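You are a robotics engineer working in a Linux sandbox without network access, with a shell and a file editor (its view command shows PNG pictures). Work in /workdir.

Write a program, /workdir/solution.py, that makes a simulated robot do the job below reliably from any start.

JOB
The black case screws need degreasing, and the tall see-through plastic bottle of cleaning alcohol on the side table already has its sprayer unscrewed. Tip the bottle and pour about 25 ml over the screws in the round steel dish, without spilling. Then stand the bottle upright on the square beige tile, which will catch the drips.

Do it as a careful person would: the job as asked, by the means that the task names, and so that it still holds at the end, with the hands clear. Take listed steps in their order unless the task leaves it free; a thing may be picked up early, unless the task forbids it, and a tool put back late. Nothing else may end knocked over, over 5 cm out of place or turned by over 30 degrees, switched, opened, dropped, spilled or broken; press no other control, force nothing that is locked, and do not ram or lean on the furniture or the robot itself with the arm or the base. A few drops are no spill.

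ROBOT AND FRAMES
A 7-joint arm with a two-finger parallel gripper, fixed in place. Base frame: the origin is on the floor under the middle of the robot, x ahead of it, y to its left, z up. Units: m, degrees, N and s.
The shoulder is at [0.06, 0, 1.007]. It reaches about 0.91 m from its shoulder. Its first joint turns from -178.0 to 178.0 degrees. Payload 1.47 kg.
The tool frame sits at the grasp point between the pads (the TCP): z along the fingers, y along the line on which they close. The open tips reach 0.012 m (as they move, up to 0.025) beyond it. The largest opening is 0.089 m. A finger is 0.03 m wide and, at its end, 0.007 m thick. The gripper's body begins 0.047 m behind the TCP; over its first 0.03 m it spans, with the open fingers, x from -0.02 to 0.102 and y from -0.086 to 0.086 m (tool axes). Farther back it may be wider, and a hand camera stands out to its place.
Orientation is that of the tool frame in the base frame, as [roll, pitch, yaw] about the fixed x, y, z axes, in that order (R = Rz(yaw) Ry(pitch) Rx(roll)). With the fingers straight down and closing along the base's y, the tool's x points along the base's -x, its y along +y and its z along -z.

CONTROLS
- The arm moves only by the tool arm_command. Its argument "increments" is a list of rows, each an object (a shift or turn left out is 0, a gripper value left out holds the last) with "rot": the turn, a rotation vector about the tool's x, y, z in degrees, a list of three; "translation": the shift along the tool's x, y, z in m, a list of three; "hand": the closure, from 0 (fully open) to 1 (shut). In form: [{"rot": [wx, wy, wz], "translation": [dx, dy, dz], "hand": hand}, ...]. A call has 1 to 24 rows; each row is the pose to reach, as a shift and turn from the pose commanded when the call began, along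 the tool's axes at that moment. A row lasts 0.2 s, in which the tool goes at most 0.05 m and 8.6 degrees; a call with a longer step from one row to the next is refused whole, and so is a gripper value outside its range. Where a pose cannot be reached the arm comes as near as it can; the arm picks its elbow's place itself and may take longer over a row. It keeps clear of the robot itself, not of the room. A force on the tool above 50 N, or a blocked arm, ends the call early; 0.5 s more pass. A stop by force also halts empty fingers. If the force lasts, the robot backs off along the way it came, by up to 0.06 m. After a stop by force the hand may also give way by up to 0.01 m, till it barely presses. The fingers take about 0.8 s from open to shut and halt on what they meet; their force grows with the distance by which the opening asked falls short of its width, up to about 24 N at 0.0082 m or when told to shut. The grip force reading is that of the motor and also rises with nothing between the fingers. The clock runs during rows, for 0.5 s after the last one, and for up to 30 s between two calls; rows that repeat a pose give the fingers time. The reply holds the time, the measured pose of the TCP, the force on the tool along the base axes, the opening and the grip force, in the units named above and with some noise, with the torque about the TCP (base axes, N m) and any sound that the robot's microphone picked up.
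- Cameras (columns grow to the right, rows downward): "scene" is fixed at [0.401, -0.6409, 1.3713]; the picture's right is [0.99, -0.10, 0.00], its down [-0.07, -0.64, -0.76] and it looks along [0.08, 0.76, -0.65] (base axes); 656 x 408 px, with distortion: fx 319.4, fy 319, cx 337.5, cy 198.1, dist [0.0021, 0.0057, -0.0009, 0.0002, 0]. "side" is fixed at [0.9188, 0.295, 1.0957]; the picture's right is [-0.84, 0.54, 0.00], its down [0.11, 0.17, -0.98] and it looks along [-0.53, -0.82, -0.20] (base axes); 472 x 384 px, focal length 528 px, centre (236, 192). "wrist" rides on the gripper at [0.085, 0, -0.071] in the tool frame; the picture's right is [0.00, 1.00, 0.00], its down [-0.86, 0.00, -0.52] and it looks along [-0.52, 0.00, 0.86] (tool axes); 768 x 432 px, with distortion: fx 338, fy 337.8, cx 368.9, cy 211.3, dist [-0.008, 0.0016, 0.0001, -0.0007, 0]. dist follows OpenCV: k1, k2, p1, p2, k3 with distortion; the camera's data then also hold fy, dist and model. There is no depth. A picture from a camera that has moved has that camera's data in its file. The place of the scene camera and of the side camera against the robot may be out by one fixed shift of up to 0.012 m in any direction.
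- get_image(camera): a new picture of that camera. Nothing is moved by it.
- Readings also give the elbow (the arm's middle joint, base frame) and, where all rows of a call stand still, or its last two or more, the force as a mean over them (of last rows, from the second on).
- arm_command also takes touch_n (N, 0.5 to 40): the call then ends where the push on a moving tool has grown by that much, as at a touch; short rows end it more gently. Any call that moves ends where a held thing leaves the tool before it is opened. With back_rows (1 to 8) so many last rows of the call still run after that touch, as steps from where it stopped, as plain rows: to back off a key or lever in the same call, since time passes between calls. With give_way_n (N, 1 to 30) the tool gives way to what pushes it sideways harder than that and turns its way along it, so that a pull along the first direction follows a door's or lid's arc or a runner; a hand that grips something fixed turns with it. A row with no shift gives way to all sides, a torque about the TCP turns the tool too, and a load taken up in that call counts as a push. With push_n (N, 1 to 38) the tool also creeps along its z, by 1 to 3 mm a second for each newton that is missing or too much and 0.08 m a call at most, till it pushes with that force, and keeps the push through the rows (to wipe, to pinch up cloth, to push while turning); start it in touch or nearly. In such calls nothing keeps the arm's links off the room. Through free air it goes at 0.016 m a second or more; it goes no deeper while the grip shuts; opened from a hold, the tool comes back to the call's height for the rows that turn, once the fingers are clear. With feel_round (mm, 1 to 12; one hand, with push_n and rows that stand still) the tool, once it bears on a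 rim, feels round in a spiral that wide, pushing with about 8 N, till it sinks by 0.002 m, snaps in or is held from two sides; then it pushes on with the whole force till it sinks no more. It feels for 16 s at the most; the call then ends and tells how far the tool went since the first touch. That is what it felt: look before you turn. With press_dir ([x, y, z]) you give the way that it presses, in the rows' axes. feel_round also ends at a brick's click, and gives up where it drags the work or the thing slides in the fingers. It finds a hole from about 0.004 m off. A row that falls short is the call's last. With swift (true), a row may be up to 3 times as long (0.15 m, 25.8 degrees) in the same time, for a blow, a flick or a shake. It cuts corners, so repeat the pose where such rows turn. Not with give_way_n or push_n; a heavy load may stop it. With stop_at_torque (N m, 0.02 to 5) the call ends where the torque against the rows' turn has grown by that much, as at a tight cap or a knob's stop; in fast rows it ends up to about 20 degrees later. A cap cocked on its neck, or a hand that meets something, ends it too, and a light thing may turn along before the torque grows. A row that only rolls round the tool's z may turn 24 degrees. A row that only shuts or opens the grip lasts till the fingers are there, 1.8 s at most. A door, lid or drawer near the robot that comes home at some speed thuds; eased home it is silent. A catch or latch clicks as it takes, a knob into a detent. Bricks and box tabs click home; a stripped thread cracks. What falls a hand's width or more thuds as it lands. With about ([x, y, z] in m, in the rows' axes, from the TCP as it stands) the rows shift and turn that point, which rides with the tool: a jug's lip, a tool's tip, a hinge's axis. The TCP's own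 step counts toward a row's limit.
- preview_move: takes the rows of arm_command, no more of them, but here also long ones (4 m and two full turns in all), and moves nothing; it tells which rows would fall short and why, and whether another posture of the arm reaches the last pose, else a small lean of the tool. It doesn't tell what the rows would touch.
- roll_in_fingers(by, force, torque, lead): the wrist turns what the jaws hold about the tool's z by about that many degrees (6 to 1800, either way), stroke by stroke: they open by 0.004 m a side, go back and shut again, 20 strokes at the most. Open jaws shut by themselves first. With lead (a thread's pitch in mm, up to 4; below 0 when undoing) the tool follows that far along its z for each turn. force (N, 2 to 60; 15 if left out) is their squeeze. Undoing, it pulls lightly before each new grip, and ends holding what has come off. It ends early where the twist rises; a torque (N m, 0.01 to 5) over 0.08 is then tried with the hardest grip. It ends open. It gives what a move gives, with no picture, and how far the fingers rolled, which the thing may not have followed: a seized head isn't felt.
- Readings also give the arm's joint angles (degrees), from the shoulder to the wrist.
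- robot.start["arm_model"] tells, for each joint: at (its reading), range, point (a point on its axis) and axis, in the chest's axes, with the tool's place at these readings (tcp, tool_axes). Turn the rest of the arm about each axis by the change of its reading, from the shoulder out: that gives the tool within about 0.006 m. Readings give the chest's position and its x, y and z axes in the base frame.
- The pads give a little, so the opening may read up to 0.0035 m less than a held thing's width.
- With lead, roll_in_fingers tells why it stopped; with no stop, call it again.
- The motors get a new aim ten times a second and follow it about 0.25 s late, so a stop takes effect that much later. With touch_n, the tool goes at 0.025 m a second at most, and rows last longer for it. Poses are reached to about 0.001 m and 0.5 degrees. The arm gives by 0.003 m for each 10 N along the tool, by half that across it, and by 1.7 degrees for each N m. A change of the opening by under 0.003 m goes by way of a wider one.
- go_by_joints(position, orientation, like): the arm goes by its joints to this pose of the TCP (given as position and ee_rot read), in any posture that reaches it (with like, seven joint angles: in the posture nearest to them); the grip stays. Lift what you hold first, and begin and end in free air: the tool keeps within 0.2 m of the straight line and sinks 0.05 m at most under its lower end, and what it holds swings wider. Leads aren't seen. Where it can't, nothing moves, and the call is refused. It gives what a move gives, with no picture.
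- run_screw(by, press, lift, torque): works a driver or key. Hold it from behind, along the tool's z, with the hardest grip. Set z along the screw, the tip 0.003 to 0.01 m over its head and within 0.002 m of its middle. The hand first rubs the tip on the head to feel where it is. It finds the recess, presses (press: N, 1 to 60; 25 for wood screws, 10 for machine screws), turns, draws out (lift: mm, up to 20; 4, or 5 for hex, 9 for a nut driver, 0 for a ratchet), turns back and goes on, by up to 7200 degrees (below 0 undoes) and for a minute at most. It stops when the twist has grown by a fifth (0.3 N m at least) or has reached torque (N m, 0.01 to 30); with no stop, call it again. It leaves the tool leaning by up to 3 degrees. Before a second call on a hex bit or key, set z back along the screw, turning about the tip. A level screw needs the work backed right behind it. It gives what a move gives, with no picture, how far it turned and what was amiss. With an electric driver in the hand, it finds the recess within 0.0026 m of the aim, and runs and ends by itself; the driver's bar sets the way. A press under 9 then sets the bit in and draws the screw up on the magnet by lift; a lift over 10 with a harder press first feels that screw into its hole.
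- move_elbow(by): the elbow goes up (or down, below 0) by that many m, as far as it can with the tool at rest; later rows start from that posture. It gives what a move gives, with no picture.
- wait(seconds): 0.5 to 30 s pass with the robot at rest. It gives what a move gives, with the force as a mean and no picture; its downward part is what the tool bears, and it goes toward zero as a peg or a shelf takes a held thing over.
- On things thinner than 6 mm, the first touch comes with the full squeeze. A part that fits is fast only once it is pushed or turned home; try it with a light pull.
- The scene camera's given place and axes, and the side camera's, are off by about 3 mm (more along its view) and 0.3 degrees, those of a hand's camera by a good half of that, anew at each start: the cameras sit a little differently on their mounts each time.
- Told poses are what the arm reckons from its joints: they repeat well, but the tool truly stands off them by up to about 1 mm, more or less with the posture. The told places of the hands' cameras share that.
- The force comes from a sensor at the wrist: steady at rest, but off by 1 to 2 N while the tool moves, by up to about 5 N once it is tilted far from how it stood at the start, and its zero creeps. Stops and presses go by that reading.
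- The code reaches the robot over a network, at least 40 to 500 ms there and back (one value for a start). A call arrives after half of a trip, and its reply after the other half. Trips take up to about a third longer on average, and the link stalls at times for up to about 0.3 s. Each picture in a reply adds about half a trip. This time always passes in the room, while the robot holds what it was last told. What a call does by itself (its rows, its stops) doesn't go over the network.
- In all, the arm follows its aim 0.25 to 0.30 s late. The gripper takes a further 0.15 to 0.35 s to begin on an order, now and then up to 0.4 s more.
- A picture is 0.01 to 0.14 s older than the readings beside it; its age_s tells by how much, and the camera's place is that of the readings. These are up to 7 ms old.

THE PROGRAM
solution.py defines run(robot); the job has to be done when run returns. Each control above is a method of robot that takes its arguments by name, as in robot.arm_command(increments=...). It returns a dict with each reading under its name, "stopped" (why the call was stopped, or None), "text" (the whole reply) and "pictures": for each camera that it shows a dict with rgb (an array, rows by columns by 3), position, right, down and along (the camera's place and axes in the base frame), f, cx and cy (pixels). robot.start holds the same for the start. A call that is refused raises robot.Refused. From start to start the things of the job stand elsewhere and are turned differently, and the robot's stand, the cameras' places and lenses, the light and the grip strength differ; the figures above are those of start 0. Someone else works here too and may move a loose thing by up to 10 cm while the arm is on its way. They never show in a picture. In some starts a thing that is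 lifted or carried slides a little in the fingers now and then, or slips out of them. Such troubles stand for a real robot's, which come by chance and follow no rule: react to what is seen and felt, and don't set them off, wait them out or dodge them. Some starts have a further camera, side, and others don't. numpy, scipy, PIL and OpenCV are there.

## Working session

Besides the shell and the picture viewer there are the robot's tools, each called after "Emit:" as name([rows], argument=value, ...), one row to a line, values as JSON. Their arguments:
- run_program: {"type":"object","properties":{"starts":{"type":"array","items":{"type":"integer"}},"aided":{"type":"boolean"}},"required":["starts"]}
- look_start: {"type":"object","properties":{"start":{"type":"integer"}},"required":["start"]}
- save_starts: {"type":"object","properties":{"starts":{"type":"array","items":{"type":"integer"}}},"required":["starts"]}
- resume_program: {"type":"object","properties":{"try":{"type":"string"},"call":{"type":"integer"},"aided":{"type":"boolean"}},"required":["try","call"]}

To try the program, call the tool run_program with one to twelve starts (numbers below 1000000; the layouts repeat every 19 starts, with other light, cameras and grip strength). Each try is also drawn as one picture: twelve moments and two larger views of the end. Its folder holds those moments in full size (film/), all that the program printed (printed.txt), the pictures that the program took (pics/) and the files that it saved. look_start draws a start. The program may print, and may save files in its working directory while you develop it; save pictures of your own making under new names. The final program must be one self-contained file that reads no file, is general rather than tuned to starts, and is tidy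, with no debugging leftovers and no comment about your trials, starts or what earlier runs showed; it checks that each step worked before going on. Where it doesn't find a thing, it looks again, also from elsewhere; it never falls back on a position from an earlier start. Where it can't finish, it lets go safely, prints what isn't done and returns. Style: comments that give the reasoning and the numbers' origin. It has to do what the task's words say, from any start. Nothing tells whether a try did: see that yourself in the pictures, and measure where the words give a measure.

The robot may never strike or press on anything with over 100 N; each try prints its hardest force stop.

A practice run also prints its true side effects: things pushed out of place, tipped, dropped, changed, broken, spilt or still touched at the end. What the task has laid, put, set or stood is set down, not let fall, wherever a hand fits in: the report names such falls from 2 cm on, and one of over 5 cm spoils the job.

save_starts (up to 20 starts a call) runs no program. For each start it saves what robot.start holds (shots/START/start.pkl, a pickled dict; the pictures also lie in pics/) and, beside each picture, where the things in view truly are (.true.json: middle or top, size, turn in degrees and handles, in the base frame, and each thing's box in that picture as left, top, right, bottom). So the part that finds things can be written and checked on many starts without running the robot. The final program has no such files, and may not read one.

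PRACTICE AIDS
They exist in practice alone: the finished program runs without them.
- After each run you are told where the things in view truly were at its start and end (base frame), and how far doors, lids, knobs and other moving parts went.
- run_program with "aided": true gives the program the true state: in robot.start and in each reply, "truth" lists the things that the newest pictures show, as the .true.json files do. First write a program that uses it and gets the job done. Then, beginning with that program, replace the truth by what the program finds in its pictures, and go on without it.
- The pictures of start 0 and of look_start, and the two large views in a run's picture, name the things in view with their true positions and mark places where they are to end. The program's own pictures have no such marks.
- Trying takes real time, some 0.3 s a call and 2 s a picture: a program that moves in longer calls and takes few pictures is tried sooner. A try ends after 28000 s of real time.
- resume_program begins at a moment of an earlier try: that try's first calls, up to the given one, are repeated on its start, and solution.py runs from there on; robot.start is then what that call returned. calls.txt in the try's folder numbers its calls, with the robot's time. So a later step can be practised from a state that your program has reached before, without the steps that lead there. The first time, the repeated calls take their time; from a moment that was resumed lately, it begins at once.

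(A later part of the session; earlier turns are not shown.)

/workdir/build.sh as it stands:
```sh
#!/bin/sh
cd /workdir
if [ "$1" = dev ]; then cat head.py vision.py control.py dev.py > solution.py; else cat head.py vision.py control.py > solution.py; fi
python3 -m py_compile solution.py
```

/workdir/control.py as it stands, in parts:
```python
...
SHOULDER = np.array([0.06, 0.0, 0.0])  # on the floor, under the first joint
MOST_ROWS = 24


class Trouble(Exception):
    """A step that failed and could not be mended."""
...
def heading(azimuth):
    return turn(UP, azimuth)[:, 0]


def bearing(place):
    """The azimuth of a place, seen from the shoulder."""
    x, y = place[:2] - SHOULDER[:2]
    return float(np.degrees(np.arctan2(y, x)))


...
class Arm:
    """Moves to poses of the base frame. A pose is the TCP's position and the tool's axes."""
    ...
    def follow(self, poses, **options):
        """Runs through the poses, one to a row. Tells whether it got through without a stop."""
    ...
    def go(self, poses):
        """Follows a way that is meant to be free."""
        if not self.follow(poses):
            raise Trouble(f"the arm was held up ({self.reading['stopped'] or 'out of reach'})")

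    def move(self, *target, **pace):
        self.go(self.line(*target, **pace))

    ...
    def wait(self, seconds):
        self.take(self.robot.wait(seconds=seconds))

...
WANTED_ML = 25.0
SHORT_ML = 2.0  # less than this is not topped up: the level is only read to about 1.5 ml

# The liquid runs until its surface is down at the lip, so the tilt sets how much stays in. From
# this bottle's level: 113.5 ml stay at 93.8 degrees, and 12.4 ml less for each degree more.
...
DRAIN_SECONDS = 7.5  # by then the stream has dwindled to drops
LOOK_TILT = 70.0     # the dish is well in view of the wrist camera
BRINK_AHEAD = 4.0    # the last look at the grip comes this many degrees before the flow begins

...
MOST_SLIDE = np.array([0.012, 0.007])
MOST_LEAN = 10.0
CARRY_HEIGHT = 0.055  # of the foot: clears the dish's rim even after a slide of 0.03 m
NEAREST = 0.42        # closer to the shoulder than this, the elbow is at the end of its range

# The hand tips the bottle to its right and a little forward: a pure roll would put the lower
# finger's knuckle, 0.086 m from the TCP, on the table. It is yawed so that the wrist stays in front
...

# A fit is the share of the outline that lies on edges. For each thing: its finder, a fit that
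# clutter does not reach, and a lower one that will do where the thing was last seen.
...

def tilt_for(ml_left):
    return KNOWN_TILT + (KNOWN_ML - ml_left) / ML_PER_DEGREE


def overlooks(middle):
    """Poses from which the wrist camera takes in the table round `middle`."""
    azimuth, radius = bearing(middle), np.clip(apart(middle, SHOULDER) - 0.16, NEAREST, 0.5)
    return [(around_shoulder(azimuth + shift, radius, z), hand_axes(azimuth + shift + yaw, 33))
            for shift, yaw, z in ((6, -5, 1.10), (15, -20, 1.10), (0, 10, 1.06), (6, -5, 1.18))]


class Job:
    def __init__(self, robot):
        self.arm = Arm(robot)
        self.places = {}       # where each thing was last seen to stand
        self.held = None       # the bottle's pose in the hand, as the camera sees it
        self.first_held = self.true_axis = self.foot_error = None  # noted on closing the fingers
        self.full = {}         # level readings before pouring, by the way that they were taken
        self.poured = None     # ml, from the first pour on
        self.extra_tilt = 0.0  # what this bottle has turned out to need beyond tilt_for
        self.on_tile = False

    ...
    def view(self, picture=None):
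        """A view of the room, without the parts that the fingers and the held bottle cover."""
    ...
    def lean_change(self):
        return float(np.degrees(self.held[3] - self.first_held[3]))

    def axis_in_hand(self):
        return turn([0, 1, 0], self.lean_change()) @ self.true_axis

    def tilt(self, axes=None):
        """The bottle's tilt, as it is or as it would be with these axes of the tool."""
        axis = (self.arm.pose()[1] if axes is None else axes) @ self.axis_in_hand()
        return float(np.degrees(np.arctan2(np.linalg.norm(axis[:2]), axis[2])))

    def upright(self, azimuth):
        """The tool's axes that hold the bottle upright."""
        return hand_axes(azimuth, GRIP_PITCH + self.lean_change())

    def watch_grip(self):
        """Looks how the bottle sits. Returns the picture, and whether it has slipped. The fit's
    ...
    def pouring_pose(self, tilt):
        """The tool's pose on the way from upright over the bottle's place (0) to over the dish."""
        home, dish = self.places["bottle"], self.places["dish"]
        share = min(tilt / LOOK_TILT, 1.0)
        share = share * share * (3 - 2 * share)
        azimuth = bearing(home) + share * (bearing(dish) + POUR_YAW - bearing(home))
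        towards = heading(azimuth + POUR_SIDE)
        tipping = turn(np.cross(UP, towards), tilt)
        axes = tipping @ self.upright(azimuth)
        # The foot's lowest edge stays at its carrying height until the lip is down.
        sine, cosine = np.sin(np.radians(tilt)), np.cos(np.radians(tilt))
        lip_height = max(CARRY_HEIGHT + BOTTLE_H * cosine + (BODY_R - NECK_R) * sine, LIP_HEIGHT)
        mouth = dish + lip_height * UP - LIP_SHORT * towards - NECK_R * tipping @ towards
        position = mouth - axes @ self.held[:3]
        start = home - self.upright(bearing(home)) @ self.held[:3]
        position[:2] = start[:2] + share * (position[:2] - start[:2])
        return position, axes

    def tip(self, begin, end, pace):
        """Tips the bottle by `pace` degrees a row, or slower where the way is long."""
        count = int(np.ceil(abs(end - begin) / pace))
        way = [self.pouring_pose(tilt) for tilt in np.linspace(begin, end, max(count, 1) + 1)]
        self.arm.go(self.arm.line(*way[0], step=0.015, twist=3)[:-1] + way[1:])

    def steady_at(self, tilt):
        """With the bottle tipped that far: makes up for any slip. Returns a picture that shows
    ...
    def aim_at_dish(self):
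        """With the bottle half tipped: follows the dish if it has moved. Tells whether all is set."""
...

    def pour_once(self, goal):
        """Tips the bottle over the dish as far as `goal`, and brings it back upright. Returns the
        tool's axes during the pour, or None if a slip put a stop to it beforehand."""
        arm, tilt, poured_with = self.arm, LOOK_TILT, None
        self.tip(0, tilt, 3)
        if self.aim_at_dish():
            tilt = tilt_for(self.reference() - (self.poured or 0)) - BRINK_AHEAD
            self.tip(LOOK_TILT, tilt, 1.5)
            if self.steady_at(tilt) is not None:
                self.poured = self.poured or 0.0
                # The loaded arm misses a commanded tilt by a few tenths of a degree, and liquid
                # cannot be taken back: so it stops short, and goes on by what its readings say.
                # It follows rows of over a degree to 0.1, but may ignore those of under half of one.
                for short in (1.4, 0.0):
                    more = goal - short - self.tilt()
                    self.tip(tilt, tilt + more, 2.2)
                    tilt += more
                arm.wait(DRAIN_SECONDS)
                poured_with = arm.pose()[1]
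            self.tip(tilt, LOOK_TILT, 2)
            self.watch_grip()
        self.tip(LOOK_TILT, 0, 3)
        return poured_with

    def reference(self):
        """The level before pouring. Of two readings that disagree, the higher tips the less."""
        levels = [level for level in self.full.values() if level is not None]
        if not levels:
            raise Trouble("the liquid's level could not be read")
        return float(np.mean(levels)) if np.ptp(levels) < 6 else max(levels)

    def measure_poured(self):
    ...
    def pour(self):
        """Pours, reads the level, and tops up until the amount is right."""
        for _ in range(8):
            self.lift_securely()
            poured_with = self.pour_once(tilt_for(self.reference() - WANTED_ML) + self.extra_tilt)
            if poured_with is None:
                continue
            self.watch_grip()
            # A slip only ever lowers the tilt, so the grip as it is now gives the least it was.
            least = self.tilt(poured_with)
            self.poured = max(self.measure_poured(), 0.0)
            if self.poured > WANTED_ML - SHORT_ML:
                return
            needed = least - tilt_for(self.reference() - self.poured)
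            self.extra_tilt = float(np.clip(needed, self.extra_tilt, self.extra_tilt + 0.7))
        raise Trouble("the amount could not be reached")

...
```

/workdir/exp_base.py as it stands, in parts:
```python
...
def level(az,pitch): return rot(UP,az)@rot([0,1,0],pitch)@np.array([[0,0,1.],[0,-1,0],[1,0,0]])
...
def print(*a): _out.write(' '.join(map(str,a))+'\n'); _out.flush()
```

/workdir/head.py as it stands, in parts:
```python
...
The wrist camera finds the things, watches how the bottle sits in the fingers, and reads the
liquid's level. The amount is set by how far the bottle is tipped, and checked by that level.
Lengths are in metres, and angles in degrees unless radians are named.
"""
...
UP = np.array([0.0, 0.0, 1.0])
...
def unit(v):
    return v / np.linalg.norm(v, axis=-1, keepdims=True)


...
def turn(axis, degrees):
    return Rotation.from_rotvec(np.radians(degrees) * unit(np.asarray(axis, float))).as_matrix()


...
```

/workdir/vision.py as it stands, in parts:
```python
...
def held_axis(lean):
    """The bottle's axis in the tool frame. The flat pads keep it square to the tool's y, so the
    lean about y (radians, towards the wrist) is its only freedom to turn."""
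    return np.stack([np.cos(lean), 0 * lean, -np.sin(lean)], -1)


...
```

View /tmp/m.png

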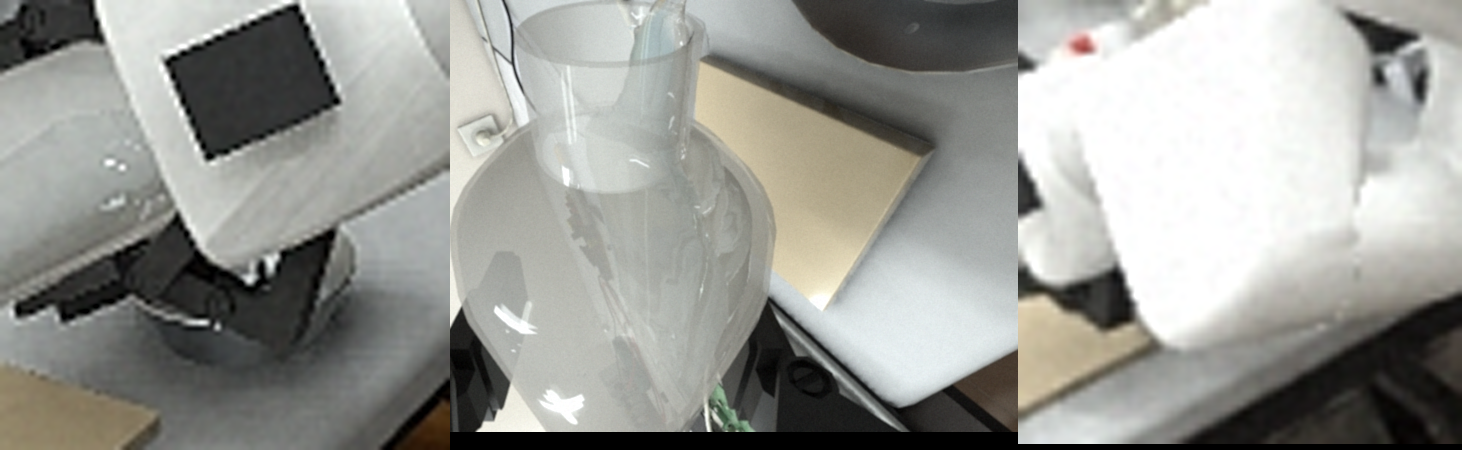

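```bash
cd /workdir && cat > exp7.py <<'EOF'
import json
def run(robot):
    q = json.load(open('/workdir/queue.json')); shift = q.pop(0); json.dump(q, open('/workdir/queue.json', 'w'))
    arm = Arm(robot); arm.closure = 1.0; t0 = 87.9
    ax = held_axis(np.radians(15.)); p0, R0 = arm.aim
    k = np.cross(UP, R0 @ ax); p0 = p0 + shift * unit(np.cross(k, UP)); arm.move(p0, R0, step=0.005); lip = p0 + 0.085 * R0 @ ax
    def pose(t): T = turn(k, t - t0); return lip + T @ (p0 - lip), T @ R0
    up = list(np.linspace(t0, 97.0, 6)[1:])
    arm.follow([pose(t) for t in up + [97.0] * 5 + up[::-1][1:] + [t0, 85]]); arm.wait(2)
    print('shift', shift)
EOF
cat head.py vision.py control.py exp7.py > solution.py; echo '[0.02,-0.024,0.01]' > queue.json
```

```text
(no output)
```

Emit:
resume_program(try="010_start31", call=23, aided=true)

```text
start 31: the program ran to its end; ended at 52 s after 3 calls; force stops 0; side effects: spray bottle tipped; spray bottle is still touched; picture: runs/019_start31/film.png
truly, at the start (base frame, m): spray bottle middle [0.643, -0.46, 0.865], turned 135.0 degrees; screw dish middle [0.541, -0.329, 0.793], turned -137.0 degrees; ceramic tile middle [0.651, -0.269, 0.784], turned 135.0 degrees
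truly, at the end (base frame, m): spray bottle middle [0.6, -0.279, 0.867], turned 128.0 degrees; screw dish middle [0.541, -0.329, 0.793], turned -137.0 degrees; ceramic tile middle [0.651, -0.269, 0.784], turned 135.0 degrees; back cover screw middle [0.551, -0.319, 0.79], turned -137.0 degrees; back cover screw middle [0.55, -0.339, 0.79], turned -137.0 degrees; back cover screw middle [0.531, -0.319, 0.79], turned -137.0 degrees; travel adaptor middle [0.515, -0.516, 0.807], turned -45.0 degrees; black mains lead middle [0.396, -0.451, 0.787]; wire reel middle [0.554, -0.574, 0.806], turned 145.0 degrees; power strip switch middle [0.724, -0.559, 0.826], turned to -12.0 degrees (shut -12.0, open 12.0); appliance connector middle [0.399, -0.52, 0.785], turned 135.0 degrees; television plug middle [0.679, -0.598, 0.838], turned 131.0 degrees; power strip middle [0.649, -0.624, 0.801], turned 131.0 degrees; thermocouple probe middle [0.893, -0.386, 0.799], turned 148.0 degrees; needle-nose pliers middle [0.966, -0.273, 0.793], turned 175.0 degrees; pliers handle middle [0.983, -0.237, 0.793], turned to -0.0 degrees (shut 0.0, open 14.0)
truly, parts that move: power strip switch turns from -12 (shut) to 12 (open) degrees: -12 at the start, -12 to -12 on the way, -12 at the end; pliers handle turns from 0 (shut) to 14 (open) degrees: -0 at the start, -0 to -0 on the way, -0 at the end
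shift 0.02
```

Emit:
resume_program(try="010_start31", call=23, aided=true)

```text
start 31: the program ran to its end; ended at 52 s after 3 calls; force stops 0; side effects: spray bottle tipped; spray bottle is still touched; picture: runs/020_start31/film.png
truly, at the start (base frame, m): spray bottle middle [0.643, -0.46, 0.865], turned 135.0 degrees; screw dish middle [0.541, -0.329, 0.793], turned -137.0 degrees; ceramic tile middle [0.651, -0.269, 0.784], turned 135.0 degrees
truly, at the end (base frame, m): spray bottle middle [0.634, -0.249, 0.866], turned 128.0 degrees; screw dish middle [0.541, -0.329, 0.793], turned -137.0 degrees; ceramic tile middle [0.651, -0.269, 0.784], turned 135.0 degrees; black plug middle [0.48, -0.481, 0.801], turned -45.0 degrees; travel adaptor middle [0.515, -0.516, 0.807], turned -45.0 degrees; black mains lead middle [0.396, -0.451, 0.787]; power strip switch middle [0.724, -0.559, 0.826], turned to -12.0 degrees (shut -12.0, open 12.0); thermocouple probe middle [0.893, -0.386, 0.799], turned 148.0 degrees; wire reel middle [0.554, -0.574, 0.806], turned 145.0 degrees; television plug middle [0.679, -0.598, 0.838], turned 131.0 degrees; needle-nose pliers middle [0.966, -0.273, 0.793], turned 175.0 degrees; pliers handle middle [0.983, -0.237, 0.793], turned to -0.0 degrees (shut 0.0, open 14.0); appliance connector middle [0.399, -0.52, 0.785], turned 135.0 degrees; repair ticket middle [0.972, -0.375, 0.788], its own corners [[1.147, -0.425, 0.788], [0.96, -0.194, 0.788], [0.797, -0.326, 0.786], [0.984, -0.557, 0.781]], 100% lying open; power strip middle [0.649, -0.624, 0.801], turned 131.0 degrees; test point sheet middle [0.973, -0.41, 0.788], its own corners [[1.135, -0.492, 0.786], [0.996, -0.23, 0.788],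 [0.811, -0.328, 0.788], [0.95, -0.59, 0.78]], 100% lying open
truly, parts that move: power strip switch turns from -12 (shut) to 12 (open) degrees: -12 at the start, -12 to -12 on the way, -12 at the end; pliers handle turns from 0 (shut) to 14 (open) degrees: -0 at the start, -0 to -0 on the way, -0 at the end
shift -0.024
```

```bash
cd /workdir && python3 - <<'EOF'
c=open('control.py').read()
def rep(a,b):
    global c
    assert c.count(a)==1,(c.count(a),a)
    c=c.replace(a,b)
def between(a,b,new):
    global c
    i=c.index(a); j=c.index(b,i); c=c[:i]+new+c[j:]
between('# The liquid runs until','LOOK_TILT =','''# The liquid runs while its surface stands above the lip. Measured on this bottle: holding 138.3 ml,
# it begins to pour at 91.6 degrees; each degree more lifts another 12.4 ml above the lip; and what
# is above the lip drains with a time constant of 3.1 s.
ONSET_TILT, ONSET_ML, ML_PER_DEGREE, DRAIN_SECONDS = 91.6, 138.3, 12.4, 3.1
# A short pour well past the onset suffers half as much from an error of the tilt as one that is
# left to run out. It goes in and out at this many degrees a row, and stays for this many rows.
POUR_PACE, POUR_ROWS = 2.2, 5
''')
rep('''LOOK_TILT = 70.0     # the''','''LOOK_TILT = 70.0   # the''')
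rep('''BRINK_AHEAD = 4.0    # the''','''BRINK_AHEAD = 4.0  # the''')
rep('MOST_ROWS = 24\n','MOST_ROWS, ROW_SECONDS = 24, 0.2\n')
rep('MOST_LEAN = 10.0\n','MOST_LEAN = 7.0       # beyond this the camera no longer sees enough of the liquid to read it\n')
between('def tilt_for','def overlooks','''def onset_tilt(ml_inside):
    return ONSET_TILT + (ONSET_ML - ml_inside) / ML_PER_DEGREE


def overtilt_for(ml):
    """How many degrees past the onset give that much. The ways in and out count half."""
    over = np.linspace(0, 7, 71)
    seconds = ROW_SECONDS * (POUR_ROWS + over / POUR_PACE)
    return float(np.interp(ml, ML_PER_DEGREE * over * (1 - np.exp(-seconds / DRAIN_SECONDS)), over))


''')
rep('''        self.extra_tilt = 0.0  # what this bottle has turned out to need beyond tilt_for
''','')
between('    def tilt(self, axes=None)','    def upright','''    def tilt(self):
        axis = self.arm.pose()[1] @ turn([0, 1, 0], self.lean_change()) @ self.true_axis
        return float(np.degrees(np.arctan2(np.linalg.norm(axis[:2]), axis[2])))

''')
between('    def axis_in_hand','    def tilt(self)','')
between('    def pour_once','    def reference','''    def pour_once(self):
        """Pours what is missing into the dish, and brings the bottle back upright. Tells whether
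        it poured; a bad slip or a dish that keeps moving puts a stop to it beforehand."""
        done, onset = self.poured or 0.0, onset_tilt(self.reference() - (self.poured or 0.0))
        brink = onset - BRINK_AHEAD
        self.tip(0, LOOK_TILT, 3)
        ready = self.aim_at_dish()
        if ready:
            self.tip(LOOK_TILT, brink, 1.5)
            ready = self.steady_at(brink) is not None
            if ready:
                # The loaded arm misses a commanded tilt by a few tenths of a degree; its reading
                # tells by how much. One call holds the whole pour, so the link cannot stretch it.
                top = onset + overtilt_for(WANTED_ML - done) + brink - self.tilt()
                ramp = np.arange(top, brink, -POUR_PACE)
                self.poured = done
                self.arm.go([self.pouring_pose(tilt)
                             for tilt in np.r_[ramp[::-1], [top] * POUR_ROWS, ramp[1:], brink]])
            # The lip stays over the dish on the way back and during the look, for the last drops.
            self.tip(brink, LOOK_TILT, 2)
            self.watch_grip()
        self.tip(LOOK_TILT, 0, 3)
        return ready

''')
between('            poured_with = self.pour_once','        raise Trouble("the amount could','''            if self.pour_once():
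                self.poured = max(self.measure_poured(), 0.0)
                if self.poured > WANTED_ML - SHORT_ML:
                    return
''')
open('control.py','w').write(c)
h=open('head.py').read()
h=h.replace("""liquid's level. The amount is set by how far the bottle is tipped, and checked by that level.
""","""liquid's level. The amount is set by how far and how long the bottle is tipped, and is checked by
that level. """)
open('head.py','w').write(h)
EOF
sed -n 1,8p head.py; ./build.sh dev; cat > exp5.py <<'EOF'
# calibration only: pours on the bare table so that the report names the true amount
_once=Job.pour_once
def _p(self):
    real=self.places['dish']; self.places['dish']=self.places['bottle']-0.03*heading(bearing(self.places['bottle']))
    try: return _once(self)
    finally: self.places['dish']=real
Job.pour_once=_p
Job.aim_at_dish=lambda self: self.steady_at(LOOK_TILT) is not None
EOF
cat exp5.py >> solution.py
```

```text
"""Pours about 25 ml from the clear bottle over the screws in the steel dish, then stands the
bottle on the tile.

The wrist camera finds the things, watches how the bottle sits in the fingers, and reads the
liquid's level. The amount is set by how far and how long the bottle is tipped, and is checked by
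that level. Lengths are in metres, and angles in degrees unless radians are named.
"""
import cv2
```

Emit:
run_program(starts=[24,30,37,32,34,7], aided=true)

```text
start 24: the program ran to its end; ended at 75 s after 42 calls; force stops 0; side effects: spilled 27 ml or g; something was spilt; picture: runs/021_start24/film.png
truly, at the start (base frame, m): spray bottle middle [0.679, -0.495, 0.865], turned 135.0 degrees; screw dish middle [0.535, -0.376, 0.793], turned 108.0 degrees; ceramic tile middle [0.686, -0.304, 0.784], turned 135.0 degrees; black mains lead middle [0.432, -0.487, 0.787]; back cover screw middle [0.521, -0.381, 0.79], turned 108.0 degrees; appliance connector middle [0.435, -0.555, 0.785], turned 135.0 degrees; back cover screw middle [0.53, -0.363, 0.79], turned 108.0 degrees; black plug middle [0.515, -0.517, 0.801], turned -45.0 degrees; back cover screw middle [0.539, -0.389, 0.79], turned 108.0 degrees; back cover screw middle [0.548, -0.372, 0.79], turned 108.0 degrees
truly, at the end (base frame, m): spray bottle middle [0.688, -0.305, 0.873], turned 148.0 degrees; screw dish middle [0.535, -0.376, 0.793], turned 108.0 degrees; ceramic tile middle [0.686, -0.304, 0.784], turned 135.0 degrees; black plug middle [0.515, -0.517, 0.801], turned -45.0 degrees; black mains lead middle [0.432, -0.487, 0.787]; travel adaptor middle [0.55, -0.552, 0.807], turned -45.0 degrees; appliance connector middle [0.435, -0.555, 0.785], turned 135.0 degrees; wire reel middle [0.589, -0.609, 0.806], turned 145.0 degrees; power strip switch middle [0.759, -0.594, 0.826], turned to -12.0 degrees (shut -12.0, open 12.0); television plug middle [0.714, -0.633, 0.838], turned 131.0 degrees
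truly, parts that move: power strip switch turns from -12 (shut) to 12 (open) degrees: -12 at the start, -12 to -12 on the way, -12 at the end; pliers handle turns from 0 (shut) to 14 (open) degrees: -0 at the start, -0 to -0 on the way, -0 at the end
The level, seen from the side, is down by 27.9 ml.
Poured 26.2 ml of the 25 ml asked for; the bottle stands on the tile.

start 30: the program ran to its end; ended at 88 s after 42 calls; force stops 0; side effects: spilled 28 ml or g; something was spilt; picture: runs/021_start30/film.png
truly, at the start (base frame, m): spray bottle middle [0.608, -0.495, 0.865], turned 135.0 degrees; screw dish middle [0.494, -0.416, 0.793], turned -72.0 degrees; ceramic tile middle [0.615, -0.304, 0.784], turned 135.0 degrees; back cover screw middle [0.489, -0.402, 0.79], turned -72.0 degrees; back cover screw middle [0.48, -0.42, 0.79], turned -72.0 degrees; back cover screw middle [0.507, -0.411, 0.79], turned -72.0 degrees; back cover screw middle [0.498, -0.429, 0.79], turned -72.0 degrees; black mains lead middle [0.361, -0.487, 0.787]; black plug middle [0.445, -0.517, 0.801], turned -45.0 degrees; travel adaptor middle [0.48, -0.552, 0.807], turned -45.0 degrees; appliance connector middle [0.364, -0.555, 0.785], turned 135.0 degrees
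truly, at the end (base frame, m): spray bottle middle [0.62, -0.305, 0.873], turned 151.0 degrees; screw dish middle [0.494, -0.416, 0.793], turned -72.0 degrees; ceramic tile middle [0.615, -0.304, 0.784], turned 135.0 degrees; back cover screw middle [0.48, -0.42, 0.79], turned -72.0 degrees; back cover screw middle [0.498, -0.429, 0.79], turned -72.0 degrees; black plug middle [0.445, -0.517, 0.801], turned -45.0 degrees; black mains lead middle [0.361, -0.487, 0.787]; travel adaptor middle [0.48, -0.552, 0.807], turned -45.0 degrees; appliance connector middle [0.364, -0.555, 0.785], turned 135.0 degrees; wire reel middle [0.518, -0.609, 0.806], turned 145.0 degrees; power strip switch middle [0.689, -0.594, 0.826], turned to -12.0 degrees (shut -12.0, open 12.0); television plug middle [0.644, -0.633, 0.838], turned 131.0 degrees
truly, parts that move: power strip switch turns from -12 (shut) to 12 (open) degrees: -12 at the start, -12 to -12 on the way, -12 at the end; pliers handle turns from 0 (shut) to 14 (open) degrees: -0 at the start, -0 to -0 on the way, -0 at the end
The level, seen from the side, is down by 27.0 ml.
Poured 27.4 ml of the 25 ml asked for; the bottle stands on the tile.

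start 37: the program ran to its end; ended at 102 s after 63 calls; force stops 0; side effects: spilled 33 ml or g; something was spilt; picture: runs/021_start37/film.png
truly, at the start (base frame, m): spray bottle middle [0.537, -0.495, 0.865], turned 135.0 degrees; screw dish middle [0.392, -0.429, 0.793], turned 45.0 degrees; ceramic tile middle [0.544, -0.304, 0.784], turned 135.0 degrees
truly, at the end (base frame, m): spray bottle middle [0.547, -0.304, 0.873], turned 148.0 degrees; screw dish middle [0.392, -0.429, 0.793], turned 45.0 degrees; ceramic tile middle [0.544, -0.304, 0.784], turned 135.0 degrees; back cover screw middle [0.402, -0.419, 0.79], turned 45.0 degrees; back cover screw middle [0.382, -0.419, 0.79], turned 45.0 degrees; back cover screw middle [0.402, -0.438, 0.79], turned 45.0 degrees; back cover screw middle [0.382, -0.438, 0.79], turned 45.0 degrees; black plug middle [0.374, -0.517, 0.801], turned -45.0 degrees; black mains lead middle [0.29, -0.487, 0.787]; travel adaptor middle [0.409, -0.552, 0.807], turned -45.0 degrees; appliance connector middle [0.293, -0.555, 0.785], turned 135.0 degrees; wire reel middle [0.448, -0.609, 0.806], turned 145.0 degrees; power strip switch middle [0.618, -0.594, 0.826], turned to -12.0 degrees (shut -12.0, open 12.0); television plug middle [0.573, -0.633, 0.838], turned 131.0 degrees
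truly, parts that move: power strip switch turns from -12 (shut) to 12 (open) degrees: -12 at the start, -12 to -12 on the way, -12 at the end; pliers handle turns from 0 (shut) to 14 (open) degrees: -0 at the start, -0 to -0 on the way, -0 at the end
The level, seen from the side, is down by 32.2 ml.
Poured 29.0 ml of the 25 ml asked for; the bottle stands on the tile.

start 32: the program ran to its end; ended at 85 s after 42 calls; force stops 0; side effects: spilled 27 ml or g; something was spilt; picture: runs/021_start32/film.png
truly, at the start (base frame, m): spray bottle middle [0.537, -0.424, 0.865], turned 135.0 degrees; screw dish middle [0.394, -0.317, 0.793], turned -109.0 degrees; ceramic tile middle [0.544, -0.233, 0.784], turned 135.0 degrees; back cover screw middle [0.381, -0.313, 0.79], turned -109.0 degrees; back cover screw middle [0.399, -0.304, 0.79], turned -109.0 degrees; back cover screw middle [0.389, -0.331, 0.79], turned -109.0 degrees; back cover screw middle [0.407, -0.322, 0.79], turned -109.0 degrees; black plug middle [0.374, -0.446, 0.801], turned -45.0 degrees; black mains lead middle [0.29, -0.416, 0.787]; travel adaptor middle [0.409, -0.481, 0.807], turned -45.0 degrees; appliance connector middle [0.293, -0.484, 0.785], turned 135.0 degrees; wire reel middle [0.448, -0.538, 0.806], turned 145.0 degrees; television plug middle [0.573, -0.563, 0.838], turned 131.0 degrees; power strip switch middle [0.618, -0.523, 0.826], turned to -12.0 degrees (shut -12.0, open 12.0)
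truly, at the end (base frame, m): spray bottle middle [0.547, -0.233, 0.873], turned 151.0 degrees; screw dish middle [0.394, -0.317, 0.793], turned -109.0 degrees; ceramic tile middle [0.544, -0.233, 0.784], turned 135.0 degrees; black plug middle [0.374, -0.446, 0.801], turned -45.0 degrees; black mains lead middle [0.29, -0.416, 0.787]; travel adaptor middle [0.409, -0.481, 0.807], turned -45.0 degrees; appliance connector middle [0.293, -0.484, 0.785], turned 135.0 degrees; wire reel middle [0.448, -0.538, 0.806], turned 145.0 degrees; power strip switch middle [0.618, -0.523, 0.826], turned to -12.0 degrees (shut -12.0, open 12.0); television plug middle [0.573, -0.563, 0.838], turned 131.0 degrees; power strip middle [0.543, -0.589, 0.801], turned 131.0 degrees
truly, parts that move: power strip switch turns from -12 (shut) to 12 (open) degrees: -12 at the start, -12 to -12 on the way, -12 at the end; pliers handle turns from 0 (shut) to 14 (open) degrees: -0 at the start, -0 to -0 on the way, -0 at the end
The level, seen from the side, is down by 26.4 ml.
Poured 26.6 ml of the 25 ml asked for; the bottle stands on the tile.

start 34: the program ran to its end; ended at 82 s after 44 calls; force stops 0; side effects: spilled 26 ml or g; something was spilt; picture: runs/021_start34/film.png
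truly, at the start (base frame, m): spray bottle middle [0.537, -0.424, 0.865], turned 135.0 degrees; screw dish middle [0.368, -0.322, 0.793], turned 55.0 degrees; ceramic tile middle [0.544, -0.233, 0.784], turned 135.0 degrees; television cord middle [0.857, 0.111, 0.81]
truly, at the end (base frame, m): spray bottle middle [0.546, -0.234, 0.873], turned 154.0 degrees; screw dish middle [0.368, -0.322, 0.793], turned 55.0 degrees; ceramic tile middle [0.544, -0.233, 0.784], turned 135.0 degrees; black plug middle [0.374, -0.446, 0.801], turned -45.0 degrees; black mains lead middle [0.29, -0.416, 0.787]; travel adaptor middle [0.409, -0.481, 0.807], turned -45.0 degrees; appliance connector middle [0.293, -0.484, 0.785], turned 135.0 degrees; wire reel middle [0.448, -0.538, 0.806], turned 145.0 degrees; power strip switch middle [0.618, -0.523, 0.826], turned to -12.0 degrees (shut -12.0, open 12.0); television plug middle [0.573, -0.563, 0.838], turned 131.0 degrees; power strip middle [0.543, -0.589, 0.801], turned 131.0 degrees
truly, parts that move: power strip switch turns from -12 (shut) to 12 (open) degrees: -12 at the start, -12 to -12 on the way, -12 at the end; pliers handle turns from 0 (shut) to 14 (open) degrees: -0 at the start, -0 to -0 on the way, -0 at the end
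The level, seen from the side, is down by 25.4 ml.
Poured 25.9 ml of the 25 ml asked for; the bottle stands on the tile.

start 7: the program ran to its end; ended at 82 s after 44 calls; force stops 0; side effects: spilled 28 ml or g; something was spilt; picture: runs/021_start7/film.png
truly, at the start (base frame, m): spray bottle middle [0.502, -0.46, 0.865], turned 135.0 degrees; screw dish middle [0.43, -0.392, 0.793], turned 46.0 degrees; ceramic tile middle [0.509, -0.269, 0.784], turned 135.0 degrees; black mains lead middle [0.255, -0.451, 0.787]; black plug middle [0.339, -0.481, 0.801], turned -45.0 degrees; appliance connector middle [0.258, -0.52, 0.785], turned 135.0 degrees; travel adaptor middle [0.374, -0.516, 0.807], turned -45.0 degrees; wire reel middle [0.412, -0.574, 0.806], turned 145.0 degrees; back cover screw middle [0.42, -0.402, 0.79], turned 46.0 degrees; back cover screw middle [0.42, -0.382, 0.79], turned 46.0 degrees; back cover screw middle [0.44, -0.402, 0.79], turned 46.0 degrees; back cover screw middle [0.44, -0.382, 0.79], turned 46.0 degrees; television plug middle [0.538, -0.598, 0.838], turned 131.0 degrees; power strip middle [0.508, -0.624, 0.801], turned 131.0 degrees
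truly, at the end (base frame, m): spray bottle middle [0.512, -0.268, 0.873], turned 149.0 degrees; screw dish middle [0.43, -0.392, 0.793], turned 46.0 degrees; ceramic tile middle [0.509, -0.269, 0.784], turned 135.0 degrees; back cover screw middle [0.44, -0.382, 0.79], turned 46.0 degrees; back cover screw middle [0.42, -0.402, 0.79], turned 46.0 degrees; back cover screw middle [0.44, -0.402, 0.79], turned 46.0 degrees; black plug middle [0.339, -0.481, 0.801], turned -45.0 degrees; black mains lead middle [0.255, -0.451, 0.787]; travel adaptor middle [0.374, -0.516, 0.807], turned -45.0 degrees; appliance connector middle [0.258, -0.52, 0.785], turned 135.0 degrees; wire reel middle [0.412, -0.574, 0.806], turned 145.0 degrees; power strip switch middle [0.583, -0.559, 0.826], turned to -12.0 degrees (shut -12.0, open 12.0); television plug middle [0.538, -0.598, 0.838], turned 131.0 degrees; thermocouple probe middle [0.751, -0.386, 0.799], turned 148.0 degrees; power strip middle [0.508, -0.624, 0.801], turned 131.0 degrees
truly, parts that move: power strip switch turns from -12 (shut) to 12 (open) degrees: -12 at the start, -12 to -12 on the way, -12 at the end; pliers handle turns from 0 (shut) to 14 (open) degrees: -0 at the start, -0 to -0 on the way, -0 at the end
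The level, seen from the side, is down by 26.3 ml.
Poured 26.2 ml of the 25 ml asked for; the bottle stands on the tile.
```

```bash
cd /workdir && cat > seq.sh <<'EOF'
grep -E "held|tilt|level|pour_once|put_down 1|close_fingers 2" runs/$1/notes.txt | grep -v PIC | sed -E 's/array//g; s/ +/ /g; s/\[[^]]*\] F.*//; s/[0-9.]+s$//; s/held \(\(\[[^,]*,[^,]*,[^,]*,/h(/; s/\]\), \(\[/|/; s/\]\),//; s/[a-z_]+>//g;s/## //g' | uniq | tr '\n' ';' | tr -s ' '; echo
EOF
for s in 37 30 7; do sh seq.sh 021_start$s; done
```

```text
 level 137.4 ; h( 15.2|84.9, 2.9 0.57) ;15 close_fingers 2 t 24.2 ; h( 15.1|84.5, 2.9 0.59) ; level 137.6 ; h( 15.1|45.9, 8.6 0.62) ; h( 15.1|46. , 8.6 0.65) ;21 put_down 10 t 31.1 ; h( 16.7|41.2, 7. 0.67) ; level 137.5 ; h( 15. |84.4, 1.8 0.57) ;34 close_fingers 2 t 49.2 ; h( 14.9|84.1, 2.2 0.61) ; level 137.7 ; h( 14.9|84. , 2.6 0.59) ;38 tip 24 t 57.7 ; h( 20.1|79.3, 1.9 0.53) ;40 steady_at 3 t 61.0 ; h( 20.2|80. , 2.4 0.5) ;42 tip 12 t 64.9 ; h( 20.1|79.3, 2.4 0.58) ; tilt 87.64;44 pour_once 15 t 69.1 ;45 tip 9 t 71.5 ; h( 17.5|84.8, 3.4 0.56) ;47 tip 24 t 78.9 ; h( 17.2|85. , 3.7 0.59) ; level 108.6 ; h( 19.5|80.3, 2.6 0.64) ; h( 19.4|80.2, 2.6 0.67) ;57 put_down 10 t 95.2 ; h( 19.5|80.4, 2.5 0.74) ; level 105.4 ;
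 level 139.0 ; h( 14.8|85. , 2.6 0.58) ;15 close_fingers 2 t 28.4 ; h( 14.9|85. , 2.8 0.67) ; level 137.7 ; h( 14.8|85.2, 2.5 0.6) ;19 tip 24 t 39.2 ; h( 15.3|85.4, 2.7 0.56) ;21 tip 12 t 43.4 ; h( 14.9|85.2, 2.5 0.63) ; tilt 87.82;23 pour_once 15 t 49.1 ;24 tip 9 t 51.9 ; h( 14.1|88.5, 4.2 0.54) ;26 tip 24 t 60.5 ; h( 13.5|88.3, 4.1 0.61) ; level 110.9 ; h( 13.7|88.5, 3.8 0.53) ; h( 13.5|88.2, 3.6 0.65) ;36 put_down 10 t 79.0 ; h( 13.4|88., 4. 0.63) ; level 111.3 ;
 level 138.0 ; h( 15.1|86.6, 2.3 0.61) ;15 close_fingers 2 t 28.6 ; h( 15.1|86.3, 3.2 0.66) ; level 137.5 ; h( 15.7|83.7, 2.1 0.64) ;19 tip 24 t 38.5 ; h( 15.8|83.2, 1.8 0.6) ;21 tip 12 t 42.3 ; h( 15.7|82.7, 1.8 0.65) ; tilt 87.54;23 pour_once 15 t 46.8 ;24 tip 9 t 49.3 ; h( 15.8|83. , 1.6 0.59) ;26 tip 24 t 55.5 ; h( 18.3|78.6, 1.1 0.62) ; h( 18.3|78.5, 1. 0.58) ; level 111.5 ; h( 18.3|79.1, 1. 0.6) ; h( 22.5|65.4, -2.8 0.72) ;38 put_down 10 t 75.0 ; h( 22.3|65.7, -3.2 0.71) ; level 111.5 ;
```

```bash
cd /workdir && cat kin.py | head -60; python3 - <<'EOF'
from lib import *
for d in sorted(glob.glob('runs/010*')):
    for who,r,n in pickle.load(open(d+'/log.pkl','rb')):
        if who.endswith('pour_once') and 'elbow' in r: print(d[-2:],np.round(r['joint angles']).astype(int),round(float(np.hypot(r['position'][0]-.06,r['position'][1])),2)); break
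EOF
```

```text
import numpy as np
from scipy.spatial.transform import Rotation as Rot
from scipy.optimize import least_squares
from common import *
def rot(axis,deg): return Rot.from_rotvec(np.radians(deg)*np.array(axis,float)/np.linalg.norm(axis)).as_matrix()
class Arm:
    def __init__(s,st):
        m=st['arm_model']; s.at=np.array(m['at']); s.rng=np.array(m['range']); s.pt=np.array(m['point']); s.ax=np.array(m['axis']); s.tcp=np.array(m['tcp']); s.R=np.array(m['tool_axes']).T; s.ch=np.array(st['chest position'])
    def fk(s,q,all=False):
        R=np.eye(3); t=np.zeros(3); pts=[]
        for i in range(7):
            pts.append(R@s.pt[i]+t+s.ch)
            Ri=rot(s.ax[i],q[i]-s.at[i]); t=R@(s.pt[i]-Ri@s.pt[i])+t; R=R@Ri
        if all: return pts
        return R@s.tcp+t+s.ch,R@s.R
    def ik(s,p,R,q0):
        def f(q):
            a,b=s.fk(q); return np.r_[(a-p)*1000,Rot.from_matrix(b@R.T).as_rotvec()*300,(q-q0)*0.003]
        r=least_squares(f,np.clip(q0,s.rng[:,0]+1,s.rng[:,1]-1),bounds=(s.rng[:,0],s.rng[:,1])); return r.x,np.linalg.norm(r.fun[:6])
def level(az,pitch):
    return rot([0,0,1],az)@rot([0,1,0],pitch)@np.array([[0,0,1.],[0,-1,0],[1,0,0]])
if __name__=='__main__':
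    np.set_printoptions(precision=3,suppress=True,linewidth=200)
    for s in (0,4,7,8,15):
        st=start(s); A=Arm(st); t=truth(s); b=np.array(t['spray bottle']['centre']); d=np.array(t['screw dish']['centre'])
        az=np.degrees(np.arctan2(b[1],b[0]-.06))
        for pitch in (10,15,20,25):
            R=level(az,pitch); p=np.r_[b[:2],.875]-0.003*R[:,2]
            q,e=A.ik(p,R,np.array([az,30,0,80,0,-10,0.])); print(s,pitch,q.round(0),round(e,1),A.fk(q,1)[5][2].round(3))
        for back,z in ((.15,.9),(.25,1.0),(.3,1.1),(.35,1.15)):
            u=np.array([np.cos(np.radians(az)),np.sin(np.radians(az)),0])
            q,e=A.ik(np.r_[b[:2],z]-back*u,level(az,20),np.array([az,0,0,130,0,-30,0.])); print('  view',back,z,q.round(0),round(e,1),A.fk(q,1)[5][2].round(3))
24 [-57  40  38 127  23 -47  70] 0.63
27 [-56  50  35 104  29 -36  58] 0.72
28 [-49  28  29 147  17 -56  85] 0.54
29 [-50  34  31 136  19 -50  80] 0.6
30 [-61  38  35 128  22 -47  73] 0.63
31 [-50  36  34 132  20 -49  76] 0.61
32 [-50  23  25 156  18 -61  92] 0.49
34 [-55  23  25 160  12 -64  94] 0.48
37 [-67  32  32 141  18 -53  82] 0.57
42 [-34  55 -53  96 144  20  -2] 0.72
```

```bash
cd /workdir && python3 - <<'EOF'
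c=open('control.py').read()
def rep(a,b):
    global c
    assert c.count(a)==1,(c.count(a),a)
    c=c.replace(a,b)
def between(a,b,new):
    global c
    i=c.index(a); j=c.index(b,i); c=c[:i]+new+c[j:]
rep('time constant of 3.1 s','time constant of 2.8 s'); rep('12.4, 3.1\n','12.4, 2.8\n')
between('# The hand tips the bottle to its right','# A fit is the share','''# The hand is yawed so that the wrist stays in front of the shoulder, and tips the bottle to its
# right and a little forward, which brings the dish into the camera's view.
POUR_YAW, POUR_SIDE = -46.0, -58.0
# After that look it rolls about the bottle's axis until the pads lie nearly level. Then the lower
# pad bears the bottle, and a turn between the pads changes the tilt by only a quarter as much.
POUR_ROLL, ROLLED_AT_TILT = 17.0, 86.0
# The lip is as low as keeps the lower knuckle, 0.086 m from the TCP, 0.02 m above the tile. It is
# short of the dish's middle by the stream's throw.
LIP_HEIGHT, LIP_SHORT = 0.088, 0.014

''')
rep('''        share = min(tilt / LOOK_TILT, 1.0)
        share = share * share * (3 - 2 * share)
''','''        share = eased(tilt, 0, LOOK_TILT)
''')
rep('''        axes = tipping @ self.upright(azimuth)
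''','''        axes = tipping @ self.upright(azimuth + POUR_ROLL * eased(tilt, LOOK_TILT, ROLLED_AT_TILT))
''')
rep('''def onset_tilt(''','''def eased(value, begin, end):
    """Goes smoothly from 0 to 1 as `value` goes from `begin` to `end`."""
    share = float(np.clip((value - begin) / (end - begin), 0, 1))
    return share * share * (3 - 2 * share)


def onset_tilt(''')
open('control.py','w').write(c)
EOF
./build.sh dev
```

```text
(no output)
```

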